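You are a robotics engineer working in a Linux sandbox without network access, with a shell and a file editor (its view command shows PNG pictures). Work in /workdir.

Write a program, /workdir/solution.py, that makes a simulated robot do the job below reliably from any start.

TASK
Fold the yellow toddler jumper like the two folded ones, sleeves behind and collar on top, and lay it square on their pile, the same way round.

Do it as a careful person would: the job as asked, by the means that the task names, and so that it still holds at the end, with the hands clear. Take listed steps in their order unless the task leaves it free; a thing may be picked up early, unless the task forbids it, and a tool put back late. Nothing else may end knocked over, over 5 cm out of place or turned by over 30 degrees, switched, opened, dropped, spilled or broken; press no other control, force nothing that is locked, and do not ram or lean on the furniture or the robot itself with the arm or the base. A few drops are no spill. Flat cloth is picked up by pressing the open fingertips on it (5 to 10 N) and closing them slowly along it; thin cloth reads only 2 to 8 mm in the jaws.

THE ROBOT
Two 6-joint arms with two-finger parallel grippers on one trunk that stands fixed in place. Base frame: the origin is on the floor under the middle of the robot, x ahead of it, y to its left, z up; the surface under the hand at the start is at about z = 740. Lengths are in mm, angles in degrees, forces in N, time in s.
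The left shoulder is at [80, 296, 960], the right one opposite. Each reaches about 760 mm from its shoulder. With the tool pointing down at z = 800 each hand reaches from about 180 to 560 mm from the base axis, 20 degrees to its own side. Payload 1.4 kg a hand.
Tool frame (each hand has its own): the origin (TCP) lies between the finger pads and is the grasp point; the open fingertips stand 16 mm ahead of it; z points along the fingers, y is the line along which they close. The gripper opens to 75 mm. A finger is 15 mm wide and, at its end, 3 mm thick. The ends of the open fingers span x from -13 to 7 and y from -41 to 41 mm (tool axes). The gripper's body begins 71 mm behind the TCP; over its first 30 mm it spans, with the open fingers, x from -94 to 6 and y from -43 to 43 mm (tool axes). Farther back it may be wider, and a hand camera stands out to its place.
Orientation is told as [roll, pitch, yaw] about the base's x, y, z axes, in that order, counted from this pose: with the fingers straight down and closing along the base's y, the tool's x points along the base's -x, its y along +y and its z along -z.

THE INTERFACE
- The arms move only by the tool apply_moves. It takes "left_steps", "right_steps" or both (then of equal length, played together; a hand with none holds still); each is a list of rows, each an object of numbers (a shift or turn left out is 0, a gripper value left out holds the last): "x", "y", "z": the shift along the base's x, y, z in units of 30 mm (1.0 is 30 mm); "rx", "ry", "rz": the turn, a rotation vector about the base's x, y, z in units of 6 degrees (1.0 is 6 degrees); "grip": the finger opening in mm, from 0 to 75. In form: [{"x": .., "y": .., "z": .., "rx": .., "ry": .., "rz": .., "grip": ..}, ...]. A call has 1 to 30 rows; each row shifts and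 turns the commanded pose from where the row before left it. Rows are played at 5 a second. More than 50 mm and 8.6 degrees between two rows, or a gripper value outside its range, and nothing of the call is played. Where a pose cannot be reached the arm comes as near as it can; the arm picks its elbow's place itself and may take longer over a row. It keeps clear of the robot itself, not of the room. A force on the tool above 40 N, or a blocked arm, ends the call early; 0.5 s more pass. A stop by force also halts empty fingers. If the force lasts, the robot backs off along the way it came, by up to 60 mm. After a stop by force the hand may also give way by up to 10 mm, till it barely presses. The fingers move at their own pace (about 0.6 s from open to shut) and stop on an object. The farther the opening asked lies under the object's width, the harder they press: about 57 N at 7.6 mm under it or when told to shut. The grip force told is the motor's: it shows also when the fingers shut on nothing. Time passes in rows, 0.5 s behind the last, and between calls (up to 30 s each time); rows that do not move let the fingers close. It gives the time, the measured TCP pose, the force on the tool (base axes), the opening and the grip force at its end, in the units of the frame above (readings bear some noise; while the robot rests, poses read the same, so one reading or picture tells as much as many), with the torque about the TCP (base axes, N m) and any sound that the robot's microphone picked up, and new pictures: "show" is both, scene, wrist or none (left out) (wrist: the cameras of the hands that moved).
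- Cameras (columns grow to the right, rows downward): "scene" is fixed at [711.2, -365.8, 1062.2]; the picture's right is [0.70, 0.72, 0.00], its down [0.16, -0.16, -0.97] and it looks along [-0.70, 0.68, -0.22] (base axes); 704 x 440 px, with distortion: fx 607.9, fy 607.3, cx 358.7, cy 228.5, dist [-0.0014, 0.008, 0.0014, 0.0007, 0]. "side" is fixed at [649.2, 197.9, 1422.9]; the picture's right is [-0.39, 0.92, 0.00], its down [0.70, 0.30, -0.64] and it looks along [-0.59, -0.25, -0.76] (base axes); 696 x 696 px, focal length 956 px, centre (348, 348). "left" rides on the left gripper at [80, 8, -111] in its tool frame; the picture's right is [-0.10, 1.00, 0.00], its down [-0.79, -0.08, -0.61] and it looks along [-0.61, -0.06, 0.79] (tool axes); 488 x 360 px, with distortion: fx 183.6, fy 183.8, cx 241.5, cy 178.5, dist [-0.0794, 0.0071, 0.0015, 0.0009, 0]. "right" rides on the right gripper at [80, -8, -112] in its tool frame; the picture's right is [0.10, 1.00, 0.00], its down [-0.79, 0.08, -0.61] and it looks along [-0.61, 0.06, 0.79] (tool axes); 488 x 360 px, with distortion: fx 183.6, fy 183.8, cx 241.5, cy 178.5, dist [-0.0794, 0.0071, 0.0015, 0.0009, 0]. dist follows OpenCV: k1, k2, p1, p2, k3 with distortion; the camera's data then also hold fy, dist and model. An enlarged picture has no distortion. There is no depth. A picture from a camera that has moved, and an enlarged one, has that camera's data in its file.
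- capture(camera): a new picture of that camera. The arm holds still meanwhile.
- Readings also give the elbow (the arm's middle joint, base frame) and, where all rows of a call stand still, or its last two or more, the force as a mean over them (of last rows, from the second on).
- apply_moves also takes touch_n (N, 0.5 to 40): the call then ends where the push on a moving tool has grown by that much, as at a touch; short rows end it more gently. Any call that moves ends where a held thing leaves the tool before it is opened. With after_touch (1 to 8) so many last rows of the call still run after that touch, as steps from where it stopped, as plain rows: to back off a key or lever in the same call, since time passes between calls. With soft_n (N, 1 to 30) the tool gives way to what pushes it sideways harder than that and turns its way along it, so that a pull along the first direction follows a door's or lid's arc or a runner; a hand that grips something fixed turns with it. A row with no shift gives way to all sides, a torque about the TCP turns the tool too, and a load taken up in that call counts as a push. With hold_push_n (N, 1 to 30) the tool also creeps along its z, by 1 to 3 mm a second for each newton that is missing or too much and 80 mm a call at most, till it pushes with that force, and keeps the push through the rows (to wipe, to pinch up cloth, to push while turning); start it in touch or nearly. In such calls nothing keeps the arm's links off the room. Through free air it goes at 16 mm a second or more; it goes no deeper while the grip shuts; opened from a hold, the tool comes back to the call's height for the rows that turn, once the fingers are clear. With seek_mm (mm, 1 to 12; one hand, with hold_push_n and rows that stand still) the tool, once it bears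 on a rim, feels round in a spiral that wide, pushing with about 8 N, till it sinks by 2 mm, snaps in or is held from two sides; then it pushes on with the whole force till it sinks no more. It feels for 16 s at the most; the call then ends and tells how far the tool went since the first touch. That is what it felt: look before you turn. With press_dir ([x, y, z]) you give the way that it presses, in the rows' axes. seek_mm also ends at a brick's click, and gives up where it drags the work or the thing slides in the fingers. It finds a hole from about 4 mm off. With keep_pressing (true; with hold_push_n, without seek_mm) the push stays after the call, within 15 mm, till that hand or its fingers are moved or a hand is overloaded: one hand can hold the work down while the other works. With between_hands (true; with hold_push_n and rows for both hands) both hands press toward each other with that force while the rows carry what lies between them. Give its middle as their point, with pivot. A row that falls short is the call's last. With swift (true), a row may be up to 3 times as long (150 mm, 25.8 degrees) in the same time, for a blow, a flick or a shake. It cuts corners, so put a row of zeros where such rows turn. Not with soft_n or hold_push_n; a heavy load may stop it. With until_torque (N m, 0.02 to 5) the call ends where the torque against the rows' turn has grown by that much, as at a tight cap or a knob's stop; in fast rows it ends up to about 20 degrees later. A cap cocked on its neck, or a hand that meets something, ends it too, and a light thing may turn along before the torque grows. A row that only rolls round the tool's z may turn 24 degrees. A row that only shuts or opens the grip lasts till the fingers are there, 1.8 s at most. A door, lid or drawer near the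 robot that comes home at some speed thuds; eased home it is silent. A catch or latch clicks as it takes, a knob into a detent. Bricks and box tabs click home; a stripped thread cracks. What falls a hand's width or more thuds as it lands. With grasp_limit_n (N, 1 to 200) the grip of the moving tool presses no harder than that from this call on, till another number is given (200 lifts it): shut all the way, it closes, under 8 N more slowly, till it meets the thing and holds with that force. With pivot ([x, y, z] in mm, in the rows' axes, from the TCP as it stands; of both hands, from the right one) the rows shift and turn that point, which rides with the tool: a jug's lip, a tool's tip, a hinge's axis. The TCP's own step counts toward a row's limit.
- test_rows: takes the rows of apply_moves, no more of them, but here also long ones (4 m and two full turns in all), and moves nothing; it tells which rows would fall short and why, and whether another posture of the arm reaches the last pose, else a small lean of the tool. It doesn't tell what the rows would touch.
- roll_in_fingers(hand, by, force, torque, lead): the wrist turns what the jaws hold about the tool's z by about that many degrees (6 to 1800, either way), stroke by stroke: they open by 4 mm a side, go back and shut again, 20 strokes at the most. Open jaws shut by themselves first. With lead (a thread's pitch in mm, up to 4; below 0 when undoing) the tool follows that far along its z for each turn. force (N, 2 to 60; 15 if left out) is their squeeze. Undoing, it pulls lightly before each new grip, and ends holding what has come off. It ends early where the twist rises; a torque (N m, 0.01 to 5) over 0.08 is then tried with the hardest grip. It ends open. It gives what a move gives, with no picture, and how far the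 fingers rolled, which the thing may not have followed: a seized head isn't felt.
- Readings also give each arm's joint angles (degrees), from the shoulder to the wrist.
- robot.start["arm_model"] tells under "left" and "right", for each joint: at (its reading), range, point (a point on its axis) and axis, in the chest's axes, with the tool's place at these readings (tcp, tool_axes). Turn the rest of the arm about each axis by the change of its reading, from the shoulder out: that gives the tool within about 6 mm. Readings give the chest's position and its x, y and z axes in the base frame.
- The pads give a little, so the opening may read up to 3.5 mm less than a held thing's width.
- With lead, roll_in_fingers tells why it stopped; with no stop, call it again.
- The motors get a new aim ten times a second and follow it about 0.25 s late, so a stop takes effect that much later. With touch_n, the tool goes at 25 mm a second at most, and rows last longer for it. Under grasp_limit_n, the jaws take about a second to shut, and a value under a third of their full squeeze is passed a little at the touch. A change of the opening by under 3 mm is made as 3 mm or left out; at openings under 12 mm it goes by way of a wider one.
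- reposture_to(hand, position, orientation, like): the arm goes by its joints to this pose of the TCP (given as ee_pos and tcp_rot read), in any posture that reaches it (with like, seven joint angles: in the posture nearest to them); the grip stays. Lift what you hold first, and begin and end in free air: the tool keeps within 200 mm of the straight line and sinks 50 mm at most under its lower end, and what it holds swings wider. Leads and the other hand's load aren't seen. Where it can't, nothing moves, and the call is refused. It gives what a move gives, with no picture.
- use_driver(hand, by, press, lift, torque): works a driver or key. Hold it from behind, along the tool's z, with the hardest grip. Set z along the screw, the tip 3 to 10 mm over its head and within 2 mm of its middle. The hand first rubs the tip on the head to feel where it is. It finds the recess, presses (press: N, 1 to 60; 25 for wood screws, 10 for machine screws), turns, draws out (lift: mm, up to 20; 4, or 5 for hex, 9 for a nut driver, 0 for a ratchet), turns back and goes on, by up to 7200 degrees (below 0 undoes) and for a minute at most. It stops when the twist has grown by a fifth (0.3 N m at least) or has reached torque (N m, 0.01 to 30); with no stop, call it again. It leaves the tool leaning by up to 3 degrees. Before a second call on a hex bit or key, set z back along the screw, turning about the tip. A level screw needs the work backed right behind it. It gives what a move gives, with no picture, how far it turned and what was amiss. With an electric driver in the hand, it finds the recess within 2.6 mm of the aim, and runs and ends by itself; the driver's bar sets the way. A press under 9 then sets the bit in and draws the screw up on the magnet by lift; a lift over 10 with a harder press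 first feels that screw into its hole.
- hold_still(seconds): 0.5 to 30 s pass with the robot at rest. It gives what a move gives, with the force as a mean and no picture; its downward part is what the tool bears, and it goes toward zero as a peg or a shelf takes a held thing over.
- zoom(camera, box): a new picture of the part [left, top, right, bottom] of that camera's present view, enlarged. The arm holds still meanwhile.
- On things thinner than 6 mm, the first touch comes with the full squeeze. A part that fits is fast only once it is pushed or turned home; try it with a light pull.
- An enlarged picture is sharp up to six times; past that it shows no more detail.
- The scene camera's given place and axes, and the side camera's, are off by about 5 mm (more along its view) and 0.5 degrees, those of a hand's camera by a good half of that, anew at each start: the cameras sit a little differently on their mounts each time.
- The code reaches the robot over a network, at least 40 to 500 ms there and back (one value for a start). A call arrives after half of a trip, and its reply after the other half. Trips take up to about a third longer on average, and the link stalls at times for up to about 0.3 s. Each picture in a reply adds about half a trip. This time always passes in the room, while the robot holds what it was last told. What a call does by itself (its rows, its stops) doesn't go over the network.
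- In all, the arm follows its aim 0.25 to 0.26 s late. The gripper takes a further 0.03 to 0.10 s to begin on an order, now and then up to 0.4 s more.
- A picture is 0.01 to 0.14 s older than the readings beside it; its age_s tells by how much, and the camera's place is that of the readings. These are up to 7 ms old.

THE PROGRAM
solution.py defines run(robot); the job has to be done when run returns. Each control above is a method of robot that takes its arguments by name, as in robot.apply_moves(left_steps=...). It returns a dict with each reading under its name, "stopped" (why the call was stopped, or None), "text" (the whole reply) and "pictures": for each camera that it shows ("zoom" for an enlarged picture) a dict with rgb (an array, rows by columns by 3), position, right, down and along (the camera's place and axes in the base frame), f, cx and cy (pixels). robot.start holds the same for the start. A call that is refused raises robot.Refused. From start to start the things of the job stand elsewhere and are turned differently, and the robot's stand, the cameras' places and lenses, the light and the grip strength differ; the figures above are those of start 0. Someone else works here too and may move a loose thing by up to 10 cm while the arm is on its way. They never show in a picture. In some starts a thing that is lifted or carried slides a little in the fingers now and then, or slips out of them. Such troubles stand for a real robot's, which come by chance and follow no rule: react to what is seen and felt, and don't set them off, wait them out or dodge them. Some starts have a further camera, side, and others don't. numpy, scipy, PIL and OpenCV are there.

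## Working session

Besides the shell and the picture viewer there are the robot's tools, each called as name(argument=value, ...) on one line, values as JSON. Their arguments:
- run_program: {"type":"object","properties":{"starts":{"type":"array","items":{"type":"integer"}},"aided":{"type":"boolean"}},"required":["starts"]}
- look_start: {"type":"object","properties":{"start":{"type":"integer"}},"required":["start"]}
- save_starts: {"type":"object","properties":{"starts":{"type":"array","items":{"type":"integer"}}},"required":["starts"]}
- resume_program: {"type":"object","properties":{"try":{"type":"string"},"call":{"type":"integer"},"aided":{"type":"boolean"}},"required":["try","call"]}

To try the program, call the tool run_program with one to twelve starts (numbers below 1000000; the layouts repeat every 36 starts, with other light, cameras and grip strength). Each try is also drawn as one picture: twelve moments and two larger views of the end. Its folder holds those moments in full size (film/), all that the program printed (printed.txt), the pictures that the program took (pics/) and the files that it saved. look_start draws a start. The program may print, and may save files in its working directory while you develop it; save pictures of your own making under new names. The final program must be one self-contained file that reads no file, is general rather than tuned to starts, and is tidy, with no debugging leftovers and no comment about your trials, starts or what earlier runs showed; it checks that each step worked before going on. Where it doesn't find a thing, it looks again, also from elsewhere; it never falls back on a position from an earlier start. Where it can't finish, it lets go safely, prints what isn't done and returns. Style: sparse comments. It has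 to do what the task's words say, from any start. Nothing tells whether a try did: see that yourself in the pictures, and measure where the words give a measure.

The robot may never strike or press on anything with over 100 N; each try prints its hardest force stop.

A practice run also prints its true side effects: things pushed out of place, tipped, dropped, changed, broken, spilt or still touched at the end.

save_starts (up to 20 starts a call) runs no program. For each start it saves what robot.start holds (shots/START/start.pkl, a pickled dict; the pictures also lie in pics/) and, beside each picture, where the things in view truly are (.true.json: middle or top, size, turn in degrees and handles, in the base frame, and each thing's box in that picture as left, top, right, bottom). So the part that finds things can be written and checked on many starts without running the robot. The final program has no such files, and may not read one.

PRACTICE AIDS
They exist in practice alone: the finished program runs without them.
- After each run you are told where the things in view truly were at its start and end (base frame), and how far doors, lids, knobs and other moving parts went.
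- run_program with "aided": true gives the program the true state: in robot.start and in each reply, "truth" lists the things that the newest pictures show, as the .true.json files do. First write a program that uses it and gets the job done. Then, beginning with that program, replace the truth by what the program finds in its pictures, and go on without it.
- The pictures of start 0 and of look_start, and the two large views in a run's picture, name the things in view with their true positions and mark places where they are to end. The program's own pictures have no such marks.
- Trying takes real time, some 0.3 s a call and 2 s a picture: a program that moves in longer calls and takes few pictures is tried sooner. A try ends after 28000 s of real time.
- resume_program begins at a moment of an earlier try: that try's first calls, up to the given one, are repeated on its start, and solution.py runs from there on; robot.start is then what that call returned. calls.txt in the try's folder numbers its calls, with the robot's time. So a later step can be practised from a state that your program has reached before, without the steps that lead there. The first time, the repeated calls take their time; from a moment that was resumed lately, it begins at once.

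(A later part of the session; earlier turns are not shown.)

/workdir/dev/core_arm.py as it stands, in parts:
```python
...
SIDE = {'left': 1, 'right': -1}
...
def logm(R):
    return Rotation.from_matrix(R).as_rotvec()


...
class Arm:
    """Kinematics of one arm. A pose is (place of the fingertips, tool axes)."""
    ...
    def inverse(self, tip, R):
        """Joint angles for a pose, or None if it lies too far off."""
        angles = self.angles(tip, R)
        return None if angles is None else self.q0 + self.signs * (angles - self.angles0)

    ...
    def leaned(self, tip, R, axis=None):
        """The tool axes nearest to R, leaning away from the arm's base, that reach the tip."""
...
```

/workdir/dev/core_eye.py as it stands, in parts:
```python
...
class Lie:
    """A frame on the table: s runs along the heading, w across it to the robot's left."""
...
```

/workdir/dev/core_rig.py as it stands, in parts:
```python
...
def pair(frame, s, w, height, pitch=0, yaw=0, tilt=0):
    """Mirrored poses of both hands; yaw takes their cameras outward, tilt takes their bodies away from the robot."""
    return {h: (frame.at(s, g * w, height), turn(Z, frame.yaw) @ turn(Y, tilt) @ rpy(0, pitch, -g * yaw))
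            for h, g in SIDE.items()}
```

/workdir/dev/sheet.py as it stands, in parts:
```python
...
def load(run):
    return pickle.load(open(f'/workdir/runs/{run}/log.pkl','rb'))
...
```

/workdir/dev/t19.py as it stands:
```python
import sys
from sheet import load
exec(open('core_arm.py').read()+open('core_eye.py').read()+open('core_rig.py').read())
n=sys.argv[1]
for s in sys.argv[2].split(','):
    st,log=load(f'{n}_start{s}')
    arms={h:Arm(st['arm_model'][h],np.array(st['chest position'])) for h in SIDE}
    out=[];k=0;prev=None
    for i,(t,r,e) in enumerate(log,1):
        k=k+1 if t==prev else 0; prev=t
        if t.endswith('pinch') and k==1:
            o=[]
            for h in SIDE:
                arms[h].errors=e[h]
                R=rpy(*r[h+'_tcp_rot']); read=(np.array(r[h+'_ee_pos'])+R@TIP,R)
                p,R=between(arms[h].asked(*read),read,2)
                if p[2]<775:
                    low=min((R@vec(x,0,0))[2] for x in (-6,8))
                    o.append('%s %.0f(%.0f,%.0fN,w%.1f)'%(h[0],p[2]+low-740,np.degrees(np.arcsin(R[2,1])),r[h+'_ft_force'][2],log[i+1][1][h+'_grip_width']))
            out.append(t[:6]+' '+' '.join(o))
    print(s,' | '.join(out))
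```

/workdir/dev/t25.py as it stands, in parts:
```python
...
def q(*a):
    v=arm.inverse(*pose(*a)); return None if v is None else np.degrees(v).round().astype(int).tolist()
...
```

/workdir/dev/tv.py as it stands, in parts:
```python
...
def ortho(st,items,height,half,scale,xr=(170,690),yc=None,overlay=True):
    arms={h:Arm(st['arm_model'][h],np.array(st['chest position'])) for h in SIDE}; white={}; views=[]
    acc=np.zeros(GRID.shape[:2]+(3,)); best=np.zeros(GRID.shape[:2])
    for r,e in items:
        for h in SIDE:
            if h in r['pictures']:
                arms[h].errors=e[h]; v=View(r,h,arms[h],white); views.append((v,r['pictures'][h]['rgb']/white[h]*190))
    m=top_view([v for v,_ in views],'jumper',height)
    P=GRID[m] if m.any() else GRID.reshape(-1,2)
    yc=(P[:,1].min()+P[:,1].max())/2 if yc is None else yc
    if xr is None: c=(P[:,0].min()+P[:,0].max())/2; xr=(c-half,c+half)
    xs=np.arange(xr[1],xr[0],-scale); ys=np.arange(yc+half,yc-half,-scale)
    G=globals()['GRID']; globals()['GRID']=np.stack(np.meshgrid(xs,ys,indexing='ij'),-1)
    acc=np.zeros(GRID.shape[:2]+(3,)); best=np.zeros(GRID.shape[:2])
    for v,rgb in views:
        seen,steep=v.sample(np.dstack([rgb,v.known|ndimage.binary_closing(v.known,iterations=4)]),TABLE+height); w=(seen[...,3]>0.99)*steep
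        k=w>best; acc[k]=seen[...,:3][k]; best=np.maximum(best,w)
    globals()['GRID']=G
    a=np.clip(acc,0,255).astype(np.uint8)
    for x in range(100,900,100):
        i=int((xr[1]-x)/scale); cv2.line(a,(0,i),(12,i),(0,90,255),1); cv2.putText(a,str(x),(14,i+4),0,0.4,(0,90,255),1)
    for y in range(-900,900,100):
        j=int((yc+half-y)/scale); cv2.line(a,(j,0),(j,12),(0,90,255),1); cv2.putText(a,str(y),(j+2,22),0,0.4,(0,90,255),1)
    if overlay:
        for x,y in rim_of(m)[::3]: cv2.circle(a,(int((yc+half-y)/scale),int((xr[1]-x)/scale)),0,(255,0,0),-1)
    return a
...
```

```bash
cd /workdir/dev && sed -i 's/arms\[h\].errors=e\[h\]; v=View/arms[h].errors=np.r_[e[h],0,0,0][:15]; v=View/' tv.py && sed -i 's/arms\[h\].errors=e\[h\]$/arms[h].errors=np.r_[e[h],0,0,0][:15]/' t19.py && grep -n "def " job_018.py && sed -n '/def turn_over/,/def fold_in_half/p' job_018.py; sed -n '/def pre/,/def turn_over/p' job_018.py | head -40; grep -h "turn in\|variant" ../runs/025_start*/log.txt | cut -c1-120; python3 tv.py 018 12,13,14,15,16,17,18,19,20,21,22,23 survey:3 150 0.92 10 c
```

```text
12:def top_edge(w):
17:def side_edge(s):
24:    def __init__(self, mask):
31:        def misses(p):
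39:    def __str__(self):
44:    def park(self, hand):
47:    def survey(self, y):
52:    def find_jumper(self):
64:    def find_pile(self, near):
71:    def turn_over(self, lie, y):
97:    def turn_in(self, lie, hand, s, edge, last):
101:        def pose(place, height, roll=0):
118:    def on_face(self):
125:        def misses(p, scale):
135:    def fold_sides(self):
138:        def edge(h, s):
161:    def fold_sleeves(self, lie):
176:    def fold_in_half(self, mask):
203:    def find_packet(self, near):
210:    def lay_on_pile(self, packet, pile):
215:        def at(frame, s, height, tilt, opening=0):
239:    def check_pile(self, pile):
245:    def do(self):
    def turn_over(self, lie, y):
        """Lifts the jumper by its shoulders and lays it down toward the robot, on its face."""
        w, twist, far, end, tilt = (FLIP[k] for k in ('half', 'twist', 'far', 'end', 'tilt'))
        s = top_edge(w) + FLIP['inset']
        for attempt in range(4):
            spots = pair(lie, s, w, 1, -38, 65)
            spots = {h: (p, self.arms[h].leaned(p, R, -Y)) for h, (p, R) in spots.items()}
            self.look(raised(spots, 70), grip=36)
            if self.pinch(spots, force=6 + attempt):
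                break
            self.let_go(SIDE, 36, vec(0, 0, 30))
        else:
            raise Failed('the shoulders could not be picked up')
        x0, y0 = lie.at(s, 0)[:2]
        at = lambda x, k, height, yaw, pitch=-40, tilt=0: pair(Lie(0, y0 + k * (y - y0), 0), x, w, height, pitch, yaw, tilt)
        yaw = 65 + twist
        self.move(*[at(min(x0 + dx, far), 0, z, 65 + twist * min(1, z / 200)) for dx, z in ((25, 80), (90, 190), (130, 300), (130, 390))],
                  step=35, lean=-Y, show=True)
        self.move(at(far - 20, 1, 395, yaw), at(far, 1, 385, yaw), step=35, lean=-Y)
        self.move(at(far, 1, 360, yaw), at(far - 40, 1, 325, yaw), at(far - 130, 1, 270, yaw), at(end + 160, 1, 175, yaw),
                  at(end + 80, 1, 85, 75 + twist / 2, -33, tilt / 2), step=25, lean=-Y, show=True)
        self.move(at(end + 20, 1, 30, 88, -25, tilt), at(end, 1, 12, 88, -25, tilt), step=25, lean=-Y, show=True)
        self.move(at(end - 1, 1, 13, 88, -25, tilt), grip=30, lean=-Y)
        self.move(at(end - 15, 1, 13, 88, -25, tilt), at(end - 32, 1, 22, 88, -25, tilt / 2), at(end - 25, 1, 80, 88, -25, 0), step=15, lean=-Y, show=True)
        return Lie(end - s, y, 0)

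    def turn_in(self, lie, hand, s, edge, last):
        """Gathers the edge at (s, edge) and turns it over to the place last."""
        g, roll = SIDE[hand], SIDES['roll']

        def pose(place, height, roll=0):
            return {hand: (lie.at(place[0], g * place[1], height), turn(Z, lie.yaw) @ turn(X, g * roll) @ rpy(0, 0, 0))}
        spot = pose((s, edge - 11), 1)
        self.move({**self.park('left'), **self.park('right'), **raised(spot, 70)}, grip=32, lean=-Y)
        for attempt in range(3):
            if self.pinch(spot, 32, 6 + attempt):
                break
            self.let_go([hand], 32, vec(0, 0, 15))
        note('turn in', hand, np.r_[s, edge, last].round(), self.state[hand + '_grip_width'], attempt)
        held = vec(s, edge - 27)
        middle, r = (held + last) / 2, (held - last) / 2
        rise = min(0.88 * np.linalg.norm(r), SIDES['top'] - 16)
        self.move(*[pose(middle + r * k * np.cos(np.radians(a)), 16 + rise * np.sin(np.radians(a)), roll * a / 180)
                    for a, k in ((25, 0.95), (55, 0.9), (90, 1), (125, 0.9), (155, 0.95), (180, 1))], step=18, lean=-Y)
        self.move(pose(last - (0, 2), 17, roll), grip=32, lean=-Y)
        self.move(pose(last - (0, 20), 20, roll), pose(last - (0, 40), 32, roll), pose(last - (0, 20), 90), pose((last[0], 120), 170), step=40, lean=-Y)

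    def on_face(self):
        """The frame and the length of the jumper on its face, from its shoulders and its hem, and the cells it covers."""
        mask = top_view(self.survey(0), 'jumper', 5)
        rim, cells = rim_of(mask), GRID[mask]
        near, far = np.percentile(cells[:, 0], (0.1, 99.5))
        rim = rim[(rim[:, 0] < near + 32) | (rim[:, 0] > far - 25)]

        def misses(p, scale):
            own = Lie(*p[:3]).own(rim)
            own[:, 0] -= (p[3] - 373) * (own[:, 0] > 200)
            return softened(Lie(0, 0, 0).beyond(own), scale)
        p = vec(near + 2, rim[rim[:, 0] < near + 20, 1].mean(), 0, far - near)
        for scale in (8, 3):
            p = least_squares(misses, p, args=(scale,), x_scale=(1, 1, 0.3, 1), max_nfev=25).x
        note('on face', p.round(1))
        return Lie(*p[:3]), p[3], mask

    def fold_sides(self):
        lie, length, mask = self.on_face()

        def edge(h, s):
            own = lie.own(GRID[mask])
            return (SIDE[h] * own[abs(own[:, 0] - s) < 7, 1]).max(initial=0)
        stations = np.arange(30, length - 10, 10)
        widths = lambda: note('widths', [[int(edge(h, s)) for s in (40, 100, 160, 200, 260, 310, 345)] for h in SIDE])
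        widths()
        for h in SIDE:
            s = SIDES['s']
            e = edge(h, s)
            self.turn_in(lie, h, s, e, vec(s + SIDES['shift'], SIDES['last'] + 0.3 * (192 - e)))
        mask = top_view(self.survey(0), 'jumper', 8)
        widths()
        for repair in range(SIDES['repairs']):
            wide = [h for h in SIDE if max(edge(h, s) for s in stations) > FOLD + SIDES['limit']]
            for h in wide:
                s = stations[np.argmax([edge(h, s) for s in stations])]
                e = edge(h, s)
                self.turn_in(lie, h, s, e, vec(s, e - 11 - 2 * (e - FOLD) + 12))
            if wide:
                mask = top_view(self.survey(0), 'jumper', 8)
                widths()
        return mask

    def fold_sleeves(self, lie):
        """Turns each sleeve over onto the front, so that it lies along the side."""
        angle = np.radians(PRE['angle'])
        across, spot = vec(-np.sin(angle), np.cos(angle)), vec(236, 355)
        r = (spot - PRE['top']) @ across - 14
        at = lambda place, height, tilt=0: pair(lie, *place, height, 0, PRE['angle'], tilt)
        self.move(at(spot, 90), grip=34)
        self.pinch(at(spot, 1), 34)
        middle = spot - (r + 14) * across
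        self.move(*[at(middle + r * k * np.cos(np.radians(a)) * across, 14 + r * k * np.sin(np.radians(a)), min(a / 5, 20))
                    for a, k in ((25, 0.95), (55, 0.88), (90, 0.85), (125, 0.88), (155, 0.95), (180, 1))], step=30)
        self.move(at(middle - (r + 2) * across, 15, 20), grip=34)
        last = middle - (r + 12) * across
        self.move(at(last, 22, 20), at(last - (10, 0), 50, 20), at(last - (70, 0), 100), step=30)

    def fold_in_half(self, mask):
NOTE variant {'s': 178, 'shift': -5, 'roll': 20, 'top': 52, 'last': 2, 'limit': 14, 'bite': 27, 'opening': 32} {'tilt': 
NOTE turn in left [178. 163. 173.  11.]
NOTE turn in left [178. 163. 173.  11.]
NOTE turn in right [ 90. 186.  90.  -3.]
NOTE variant {'s': 178, 'shift': -5, 'roll': 20, 'top': 52, 'last': -5, 'limit': 14, 'bite': 19, 'opening': 26} {'tilt':
NOTE turn in left [178. 203. 173.  -8.]
NOTE turn in right [178. 188. 173.  -4.]
NOTE turn in left [ 60. 107.  60.  76.]
NOTE variant {'s': 178, 'shift': -5, 'roll': 5, 'top': 52, 'last': 2, 'limit': 14, 'bite': 27, 'opening': 32} {'tilt': 8
NOTE turn in left [178. 196. 173.   1.]
NOTE turn in right [178. 199. 173.  -0.]
NOTE turn in right [210. 140. 210.  43.]
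NOTE variant {'s': 178, 'shift': -5, 'roll': 20, 'top': 52, 'last': 2, 'limit': 14, 'bite': 27, 'opening': 32} {'tilt': 
NOTE turn in left [178. 188. 173.   3.]
NOTE turn in right [178. 192. 173.   2.]
NOTE variant {'s': 178, 'shift': -5, 'roll': 20, 'top': 52, 'last': -5, 'limit': 14, 'bite': 19, 'opening': 26} {'tilt':
NOTE turn in left [178. 185. 173.  -3.]
NOTE turn in right [178. 203. 173.  -8.]
NOTE turn in left [100. 148. 100.  35.]
NOTE variant {'s': 178, 'shift': -5, 'roll': 5, 'top': 52, 'last': 2, 'limit': 14, 'bite': 27, 'opening': 32} {'tilt': 8
NOTE turn in left [178. 193. 173.   2.]
NOTE turn in right [178. 204. 173.  -1.]
NOTE turn in left [250. 145. 250.  38.]
NOTE turn in right [260. 123. 260.  60.]
NOTE variant {'s': 178, 'shift': -5, 'roll': 20, 'top': 52, 'last': 2, 'limit': 14, 'bite': 27, 'opening': 32} {'tilt': 
NOTE turn in left [178. 208. 173.  -3.]
NOTE variant {'s': 178, 'shift': -5, 'roll': 20, 'top': 52, 'last': -5, 'limit': 14, 'bite': 19, 'opening': 26} {'tilt':
NOTE turn in left [178. 204. 173.  -8.]
NOTE turn in right [178. 207. 173. -10.]
NOTE turn in left [340. 110. 340.  73.]
NOTE variant {'s': 178, 'shift': -5, 'roll': 5, 'top': 52, 'last': 2, 'limit': 14, 'bite': 27, 'opening': 32} {'tilt': 8
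NOTE turn in left [178. 178. 173.   6.]
NOTE turn in right [178. 185. 173.   4.]
NOTE turn in right [ 60. 111.  60.  72.]
NOTE variant {'s': 178, 'shift': -5, 'roll': 20, 'top': 52, 'last': 2, 'limit': 14, 'bite': 27, 'opening': 32} {'tilt': 
NOTE turn in left [178. 209. 173.  -3.]
NOTE turn in right [178. 189. 173.   3.]
NOTE turn in left [340. 106. 340.  77.]
NOTE turn in right [280. 115. 280.  68.]
NOTE variant {'s': 178, 'shift': -5, 'roll': 20, 'top': 52, 'last': -5, 'limit': 14, 'bite': 19, 'opening': 26} {'tilt':
NOTE turn in left [178. 186. 173.  -3.]
NOTE turn in right [178. 173. 173.   1.]
NOTE turn in left [ 70. 118.  70.  65.]
NOTE turn in right [260. 109. 260.  74.]
NOTE variant {'s': 178, 'shift': -5, 'roll': 5, 'top': 52, 'last': 2, 'limit': 14, 'bite': 27, 'opening': 32} {'tilt': 1
NOTE turn in left [178. 180. 173.   5.]
NOTE turn in right [178. 197. 173.   0.]
```

View /workdir/v/a.png

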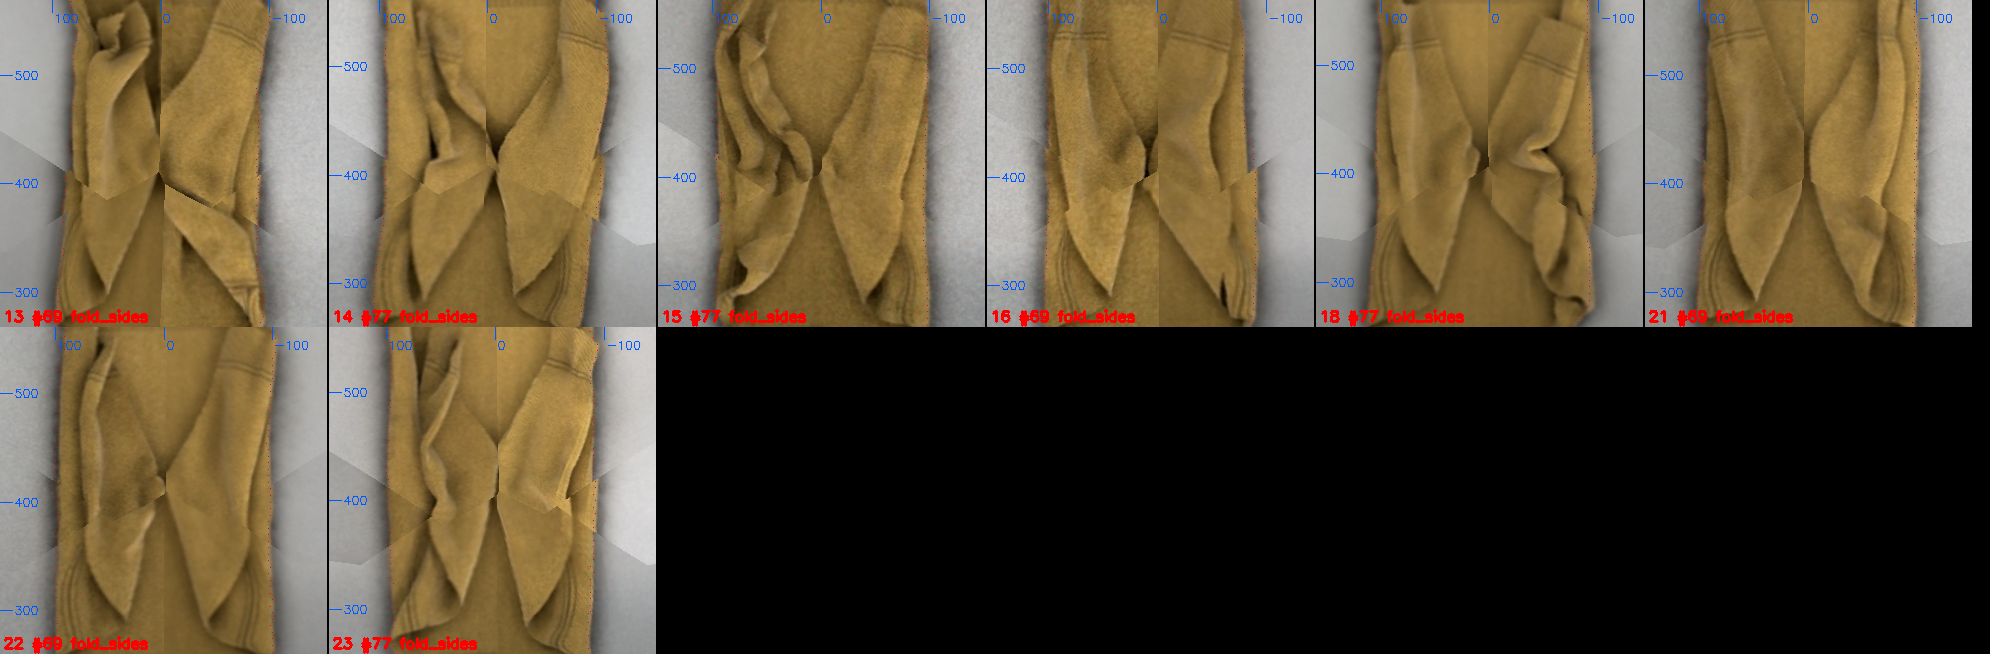

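```bash
cd /workdir/dev && python3 tv.py 018 13,14,15,16,17,18,19,20,21,22,23 survey:1,survey:2 220 1.78 7 c && cp ../v/a.png ../v/b.png && python3 tv.py 025 12,13,14,15,16,17,18,19,20,21,22,23 survey:2,survey:3 220 1.78 7 c
```

```text
(no output)
```

View /workdir/v/b.png

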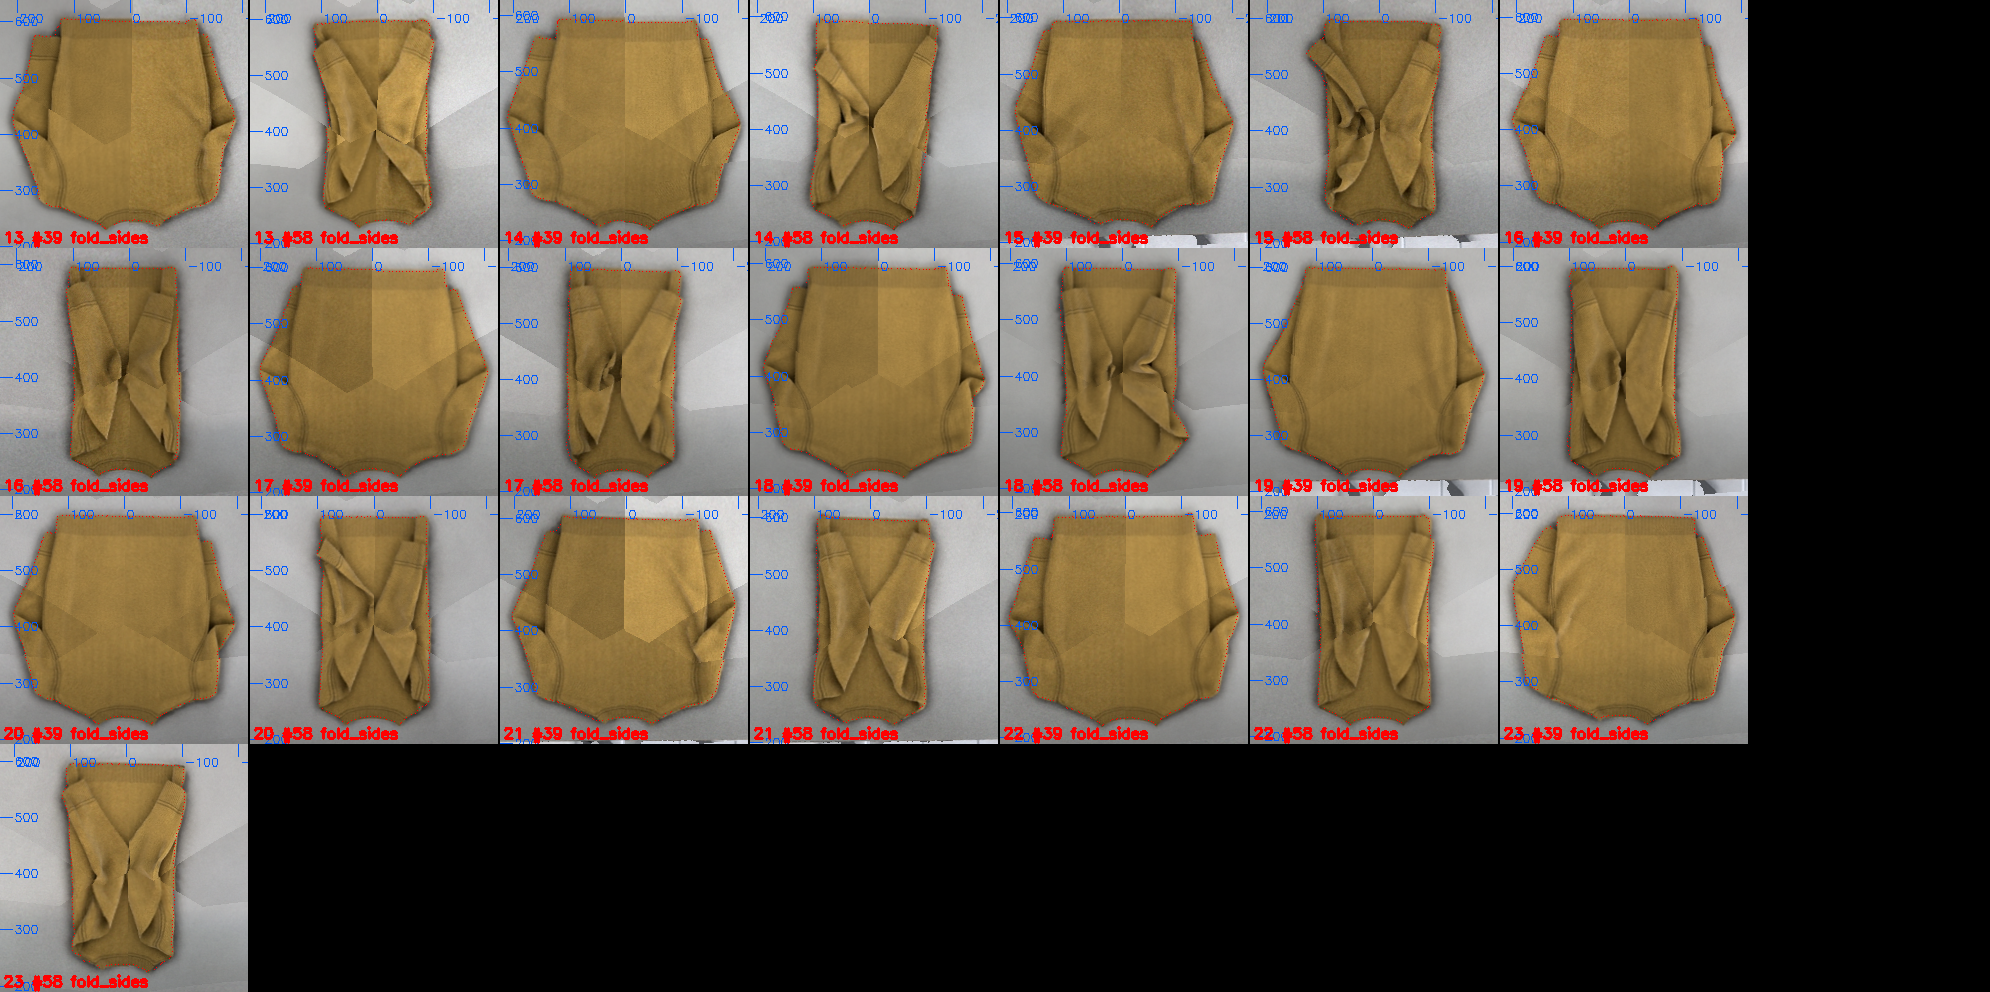

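View /workdir/v/a.png

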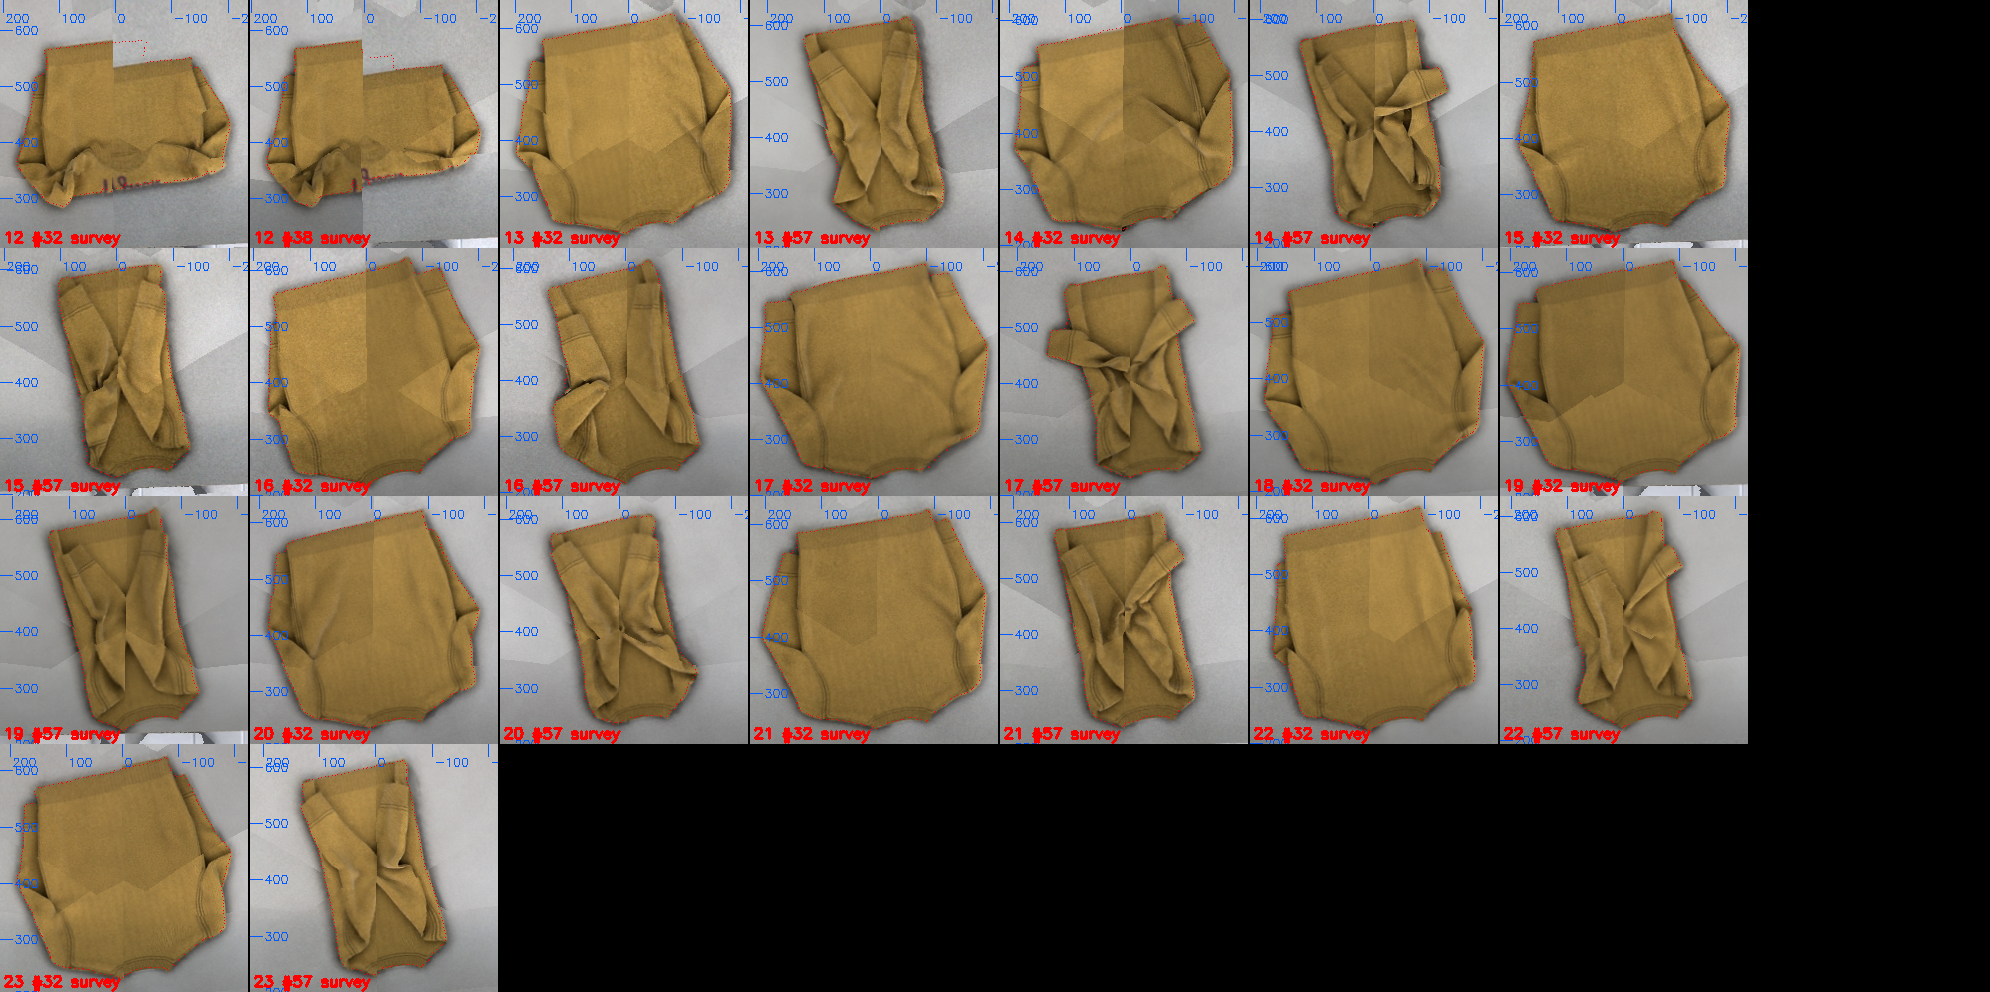

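```bash
cd /workdir/dev && python3 t25.py && cat > t32.py <<'E'
from sheet import load
exec(open('core_arm.py').read()+open('core_eye.py').read()+open('core_rig.py').read())
st,log=load('026_start17'); arms={h:Arm(st['arm_model'][h],np.array(st['chest position'])) for h in SIDE}
W=Lie(246,-39,12)
def show(f,a,lean):
    P=pair(f,*a); o=[]
    for h in SIDE:
        p,R=P[h]; R2=arms[h].leaned(p,R,lean); q=np.degrees(arms[h].inverse(p,R2))
        o.append('%s %s lean %.0f q %s'%(h[0],p.round(),np.degrees(np.linalg.norm(logm(R2@R.T))),q.round()))
    print(a,o)
for y in (0,100):
  for a in ((620,122,1,-38,65),(645,122,80,-40,65),(710,122,190,-40,65),(710,122,300,-40,65),(710,122,390,-40,65),(670,122,390,-40,65)): show(Lie(0,y,0),a,-Y)
for a in ((465,122,385,-40,65),(425,122,385,-40,65),(425,122,325,-40,65),(335,122,270,-40,65),(205,122,175,-40,65),(125,122,85,-33,75)): show(W,a,W.lean)
for a in ((330,100,1,-35,65),(250,130,1,-35,65),(340,50,20,-35,65),(300,110,1,-35,80),(300,110,1,-20,65)): show(W,a,W.lean)
E
python3 t32.py; grep -A2 "turn_over apply" ../runs/025_start14/log.txt | cut -c1-120;  grep -A2 "turn_over apply" ../runs/025_start22/log.txt | cut -c1-120
```

```text
skew 38
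 packet 6 -20 [-20, -20, -11, 3] [25, 55, 92, 11, 57, 113] [25, 31, 84, 25, 63, 108]
 packet 12 -10 [-20, -19, -5, 8] [26, 58, 86, 18, 55, 107] [26, 35, 78, 29, 60, 104]
 packet 12 10 [-18, -18, -3, 10] [28, 59, 83, 18, 56, 110] [28, 37, 75, 29, 61, 106]
 packet 17 20 [-12, -12, 2, 15] [29, 62, 76, 24, 55, 105] [29, 41, 68, 34, 59, 102]
 pile 302 -454 [19, 12, 5, -6, -20, -20, -18] [-42, 26, 102, 52, 34, 32] [-44, 25, 108, 42, 27, 29] [-68, 34, 127, 51, 50, -3]
 pile 302 -604 [None, None, None, None, None, 8, None] [-56, 62, 41, 97, 36, 8] [-57, 59, 49, 91, 29, 1] [-76, 58, 80, 80, 54, -11]
 pile 352 -504 [33, 27, 20, 10, -5, -20, -1] [-43, 41, 77, 62, 34, 31] [-44, 39, 85, 51, 27, 29] [-63, 42, 109, 57, 47, 3]
 pile 352 -554 [47, 41, 35, 24, 10, -7, 17] [-47, 53, 56, 78, 34, 23] [-48, 50, 66, 68, 27, 19] [-67, 50, 94, 67, 49, -1]
 pile 402 -454 [28, 23, 14, 4, -8, -20, -8] [-34, 40, 81, 47, 35, 47] [-35, 36, 91, 31, 29, 48] [-51, 37, 118, 42, 42, 19]
 pile 402 -554 [52, 47, 38, 28, 15, 1, 19] [-43, 65, 34, 82, 34, 30] [-44, 57, 52, 66, 27, 29] [-60, 53, 88, 65, 46, 7]
 pile 402 -604 [73, 69, 62, 54, 39, 21, None] None None [-63, 62, 69, 77, 47, 3]
(620, 122, 1, -38, 65) ['l [620. 122. 741.] lean 0 q [ 11.  69.  53.  33.  60. -47.]', 'r [ 620. -122.  741.] lean 0 q [ 11.  69.  53.  33.  60. -47.]']
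(645, 122, 80, -40, 65) ['l [645. 122. 820.] lean 2 q [ 10.  68.  37.  47.  59. -47.]', 'r [ 645. -122.  820.] lean 2 q [ 10.  68.  37.  47.  59. -47.]']
(710, 122, 190, -40, 65) ['l [710. 122. 930.] lean 24 q [ 10.  62.  34.  36.  62. -50.]', 'r [ 710. -122.  930.] lean 24 q [ 10.  62.  34.  36.  62. -50.]']
(710, 122, 300, -40, 65) ['l [ 710.  122. 1040.] lean 35 q [ 11.  53.  33.  35.  63. -52.]', 'r [ 710. -122. 1040.] lean 35 q [ 11.  53.  33.  36.  63. -52.]']
(710, 122, 390, -40, 65) ['l [ 710.  122. 1130.] lean 48 q [ 11.  46.  36.  29.  65. -54.]', 'r [ 710. -122. 1130.] lean 48 q [ 11.  46.  36.  29.  65. -54.]']
(670, 122, 390, -40, 65) ['l [ 670.  122. 1130.] lean 39 q [ 12.  43.  34.  42.  65. -52.]', 'r [ 670. -122. 1130.] lean 39 q [ 12.  43.  34.  42.  65. -52.]']
(620, 122, 1, -38, 65) ['l [620. 222. 741.] lean 0 q [  1.  67.  55.  39.  56. -59.]', 'r [620. -22. 741.] lean 1 q [ 21.  77.  38.  35.  65. -37.]']
(645, 122, 80, -40, 65) ['l [645. 222. 820.] lean 2 q [  0.  67.  38.  53.  54. -59.]', 'r [645. -22. 820.] lean 7 q [ 21.  71.  35.  37.  65. -38.]']
(710, 122, 190, -40, 65) ['l [710. 222. 930.] lean 23 q [  0.  62.  34.  42.  54. -59.]', 'r [710. -22. 930.] lean 31 q [ 21.  63.  37.  23.  71. -45.]']
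(710, 122, 300, -40, 65) ['l [ 710.  222. 1040.] lean 34 q [  0.  52.  34.  41.  54. -59.]', 'r [ 710.  -22. 1040.] lean 42 q [ 21.  55.  35.  23.  74. -48.]']
(710, 122, 390, -40, 65) ['l [ 710.  222. 1130.] lean 46 q [  0.  46.  33.  35.  54. -59.]', 'r [ 710.  -22. 1130.] lean 55 q [ 22.  50.  35.  18.  76. -53.]']
(670, 122, 390, -40, 65) ['l [ 670.  222. 1130.] lean 38 q [  0.  42.  34.  47.  54. -59.]', 'r [ 670.  -22. 1130.] lean 45 q [ 23.  46.  33.  32.  76. -49.]']
(465, 122, 385, -40, 65) ['l [ 675.  177. 1125.] lean 35 q [  9.  42.  33.  45.  72. -46.]', 'r [ 726.  -62. 1125.] lean 58 q [ 14.  52.  34.  16.  56. -58.]']
(425, 122, 385, -40, 65) ['l [ 636.  169. 1125.] lean 28 q [ 10.  38.  35.  52.  71. -43.]', 'r [ 687.  -70. 1125.] lean 48 q [ 14.  47.  35.  30.  56. -58.]']
(425, 122, 325, -40, 65) ['l [ 636.  169. 1065.] lean 18 q [  9.  44.  33.  57.  68. -41.]', 'r [ 687.  -70. 1065.] lean 40 q [ 14.  50.  36.  34.  56. -58.]']
(335, 122, 270, -40, 65) ['l [ 548.  150. 1010.] lean 0 q [ 11.  32.  60.  57.  64. -35.]', 'r [ 599.  -89. 1010.] lean 14 q [ 14.  49.  35.  62.  55. -57.]']
(205, 122, 175, -40, 65) ['l [421. 123. 915.] lean 0 q [ 19.   6. 117.  23.  69. -27.]', 'r [ 472. -116.  915.] lean 0 q [ 14.  25.  90.  44.  55. -56.]']
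(125, 122, 85, -33, 75) ['l [343. 106. 825.] lean 0 q [ 28.   8. 135.  10.  72. -30.]', 'r [ 394. -132.  825.] lean 0 q [ 17.  21. 115.  32.  59. -66.]']
(330, 100, 1, -35, 65) ['l [548. 127. 741.] lean 0 q [ 15.  50.  90.  11.  69. -33.]', 'r [590. -68. 741.] lean 0 q [ 18.  71.  47.  42.  60. -54.]']
(250, 130, 1, -35, 65) ['l [464. 140. 741.] lean 0 q [ 16.  37. 117.  -3.  70. -32.]', 'r [ 518. -114.  741.] lean 0 q [ 15.  51.  87.  24.  60. -57.]']
(340, 50, 20, -35, 65) ['l [568.  81. 760.] lean 0 q [ 19.  54.  78.  18.  71. -29.]', 'r [589. -17. 760.] lean 1 q [ 23.  74.  37.  46.  62. -49.]']
(300, 110, 1, -35, 80) ['l [517. 131. 741.] lean 0 q [ 14.  48.  94.  16.  62. -49.]', 'r [562. -84. 741.] lean 0 q [ 16.  70.  48.  52.  56. -73.]']
(300, 110, 1, -20, 65) ['l [517. 131. 741.] lean 0 q [ 19.  52.  82.  29.  79. -33.]', 'r [562. -84. 741.] lean 0 q [ 21.  71.  43.  54.  74. -54.]']
#26 turn_over apply_moves t=66.0 real 340 
    l 13 tip [ 624.4   81.6 1109.5] [39.6, -44.1, -91.1] err [-1.9 -1.6 -8.4] F [1.9, -1.3, 0.7] w 3.4 5.6
    r 13 tip [ 625.  -162.9 1137.4] [-44.3, -45.5, 97.6] err [ -1.6  -0.5 -10.6] F [2.5, 0.2, 0.8] w 3.0 12.4
#27 turn_over apply_moves t=68.1 real 358 
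    l 6 tip [ 669.8  197.1 1111.1] [43.5, -43.7, -81.7] err [-3.5 -2.6 -1.6] F [2.9, -0.6, 1.1] w 3.4 5.7
    r 6 tip [ 715.2  -37.9 1145.9] [-80.9, -36.4, 133.9] err [-2.6 -0.7 -3.6] F [1.3, 0.1, 0.3] w 3.0 12.9
#28 turn_over apply_moves t=74.6 real 413 
    l 28 tip [339.7 120.1 821.7] [-1.0, -31.1, -60.9] err [ 1.6 -3.7  3.2] F [1.1, -1.0, 0.3] w 3.4 5.2
    r 28 tip [ 396.5 -116.9  830.9] [-5.1, -33.9, 92.1] err [-0.4  1.9  1.5] F [2.3, 0.0, -0.8] w 3.0 12.3
#29 turn_over apply_moves t=76.7 real 431 
    l 6 tip [267.4 101.9 751.1] [-0.4, -23.6, -74.9] err [ 5.6 -5.8  3.5] F [1.9, -0.5, 1.3] w 3.4 6.0
    r 6 tip [ 319.9 -134.7  757.9] [-5.5, -25.6, 105.0] err [0.3 2.9 2.3] F [1.0, 0.7, 0.7] w 3.0 12.6
#30 turn_over apply_moves t=77.8 real 440 
    l 1 tip [261.1 106.1 748.5] [-1.1, -22.3, -74.3] err [ 0.2 -1.4 -0.1] F [0.5, -0.5, 0.2] w 30.4 0.0
    r 1 tip [ 318.8 -136.   757.5] [-5.2, -25.4, 104.5] err [0.2 1.9 0.9] F [1.7, 0.0, 0.0] w 30.0 0.1
#31 turn_over apply_moves t=80.0 real 452 
    l 7 tip [237.6 102.4 813.1] [-0.8, -21.6, -74.3] err [-1.3  0.3 -1.8] F [0.3, -0.7, -0.3] w 30.4 0.0
    r 7 tip [ 292.9 -146.   818.9] [-4.5, -24.9, 103.9] err [-2.3 -2.3 -1.9] F [1.8, 0.8, -0.1] w 30.0 0.0
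#26 turn_over apply_moves t=54.6 real 278 
    l 13 tip [ 685.8   68.8 1126.8] [59.7, -44.8, -106.4] err [  1.5  -0.8 -12. ] F [-2.3, 1.2, -2.1] w 2.6 10.3
    r 13 tip [ 687.2 -170.1 1116. ] [-54.0, -43.9, 103.0] err [  0.3   3.9 -12.8] F [-1.8, -0.3, -2.3] w 2.6 10.9
#27 turn_over apply_moves t=56.9 real 300 
    l 8 tip [ 672.6  166.5 1133.2] [48.5, -46.4, -86.7] err [-4.  -3.4 -0. ] F [-2.3, -0.1, -1.3] w 2.6 11.0
    r 8 tip [ 727.3  -67.3 1121.7] [-76.2, -37.3, 129.4] err [-1.9  1.8 -2.2] F [2.7, 1.2, 1.1] w 2.6 10.7
#28 turn_over apply_moves t=63.1 real 361 
    l 28 tip [348.1  98.8 831.6] [1.3, -34.9, -63.1] err [ 2.3 -3.3  3.7] F [1.0, -0.9, 0.8] w 2.6 10.9
    r 28 tip [ 394.7 -135.5  824.5] [0.1, -33.4, 87.2] err [0.4 1.4 0.7] F [1.7, 1.2, 0.1] w 2.6 11.1
#29 turn_over apply_moves t=64.9 real 383 
    l 6 tip [272.3  79.7 758.2] [2.1, -27.2, -76.1] err [ 4.8 -5.5  3.6] F [0.9, 0.0, 0.1] w 2.6 11.0
    r 6 tip [ 319.5 -149.2  754.3] [-1.2, -25.9, 101.1] err [3.7 3.7 3.1] F [0.8, -0.2, 0.6] w 2.6 10.9
#30 turn_over apply_moves t=66.2 real 394 
    l 1 tip [268.4  82.8 756.5] [1.5, -26.5, -75.9] err [ 1.9 -2.2  1. ] F [-0.1, -0.8, -0.2] w 29.6 0.1
    r 1 tip [ 314.6 -150.8  753.7] [0.0, -25.5, 100.6] err [-0.1  2.3  1.5] F [0.1, 0.7, 0.7] w 29.6 0.1
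#31 turn_over apply_moves t=68.2 real 403 
    l 7 tip [241.7  81.9 820.2] [1.3, -25.6, -75.6] err [-0.9  1.9 -1.8] F [0.3, -1.3, -1.0] w 29.6 0.0
    r 7 tip [ 290.3 -157.1  817.6] [0.2, -25.1, 100.6] err [-1.2  0.7 -1.3] F [0.3, 0.7, -0.6] w 29.6 0.2
```

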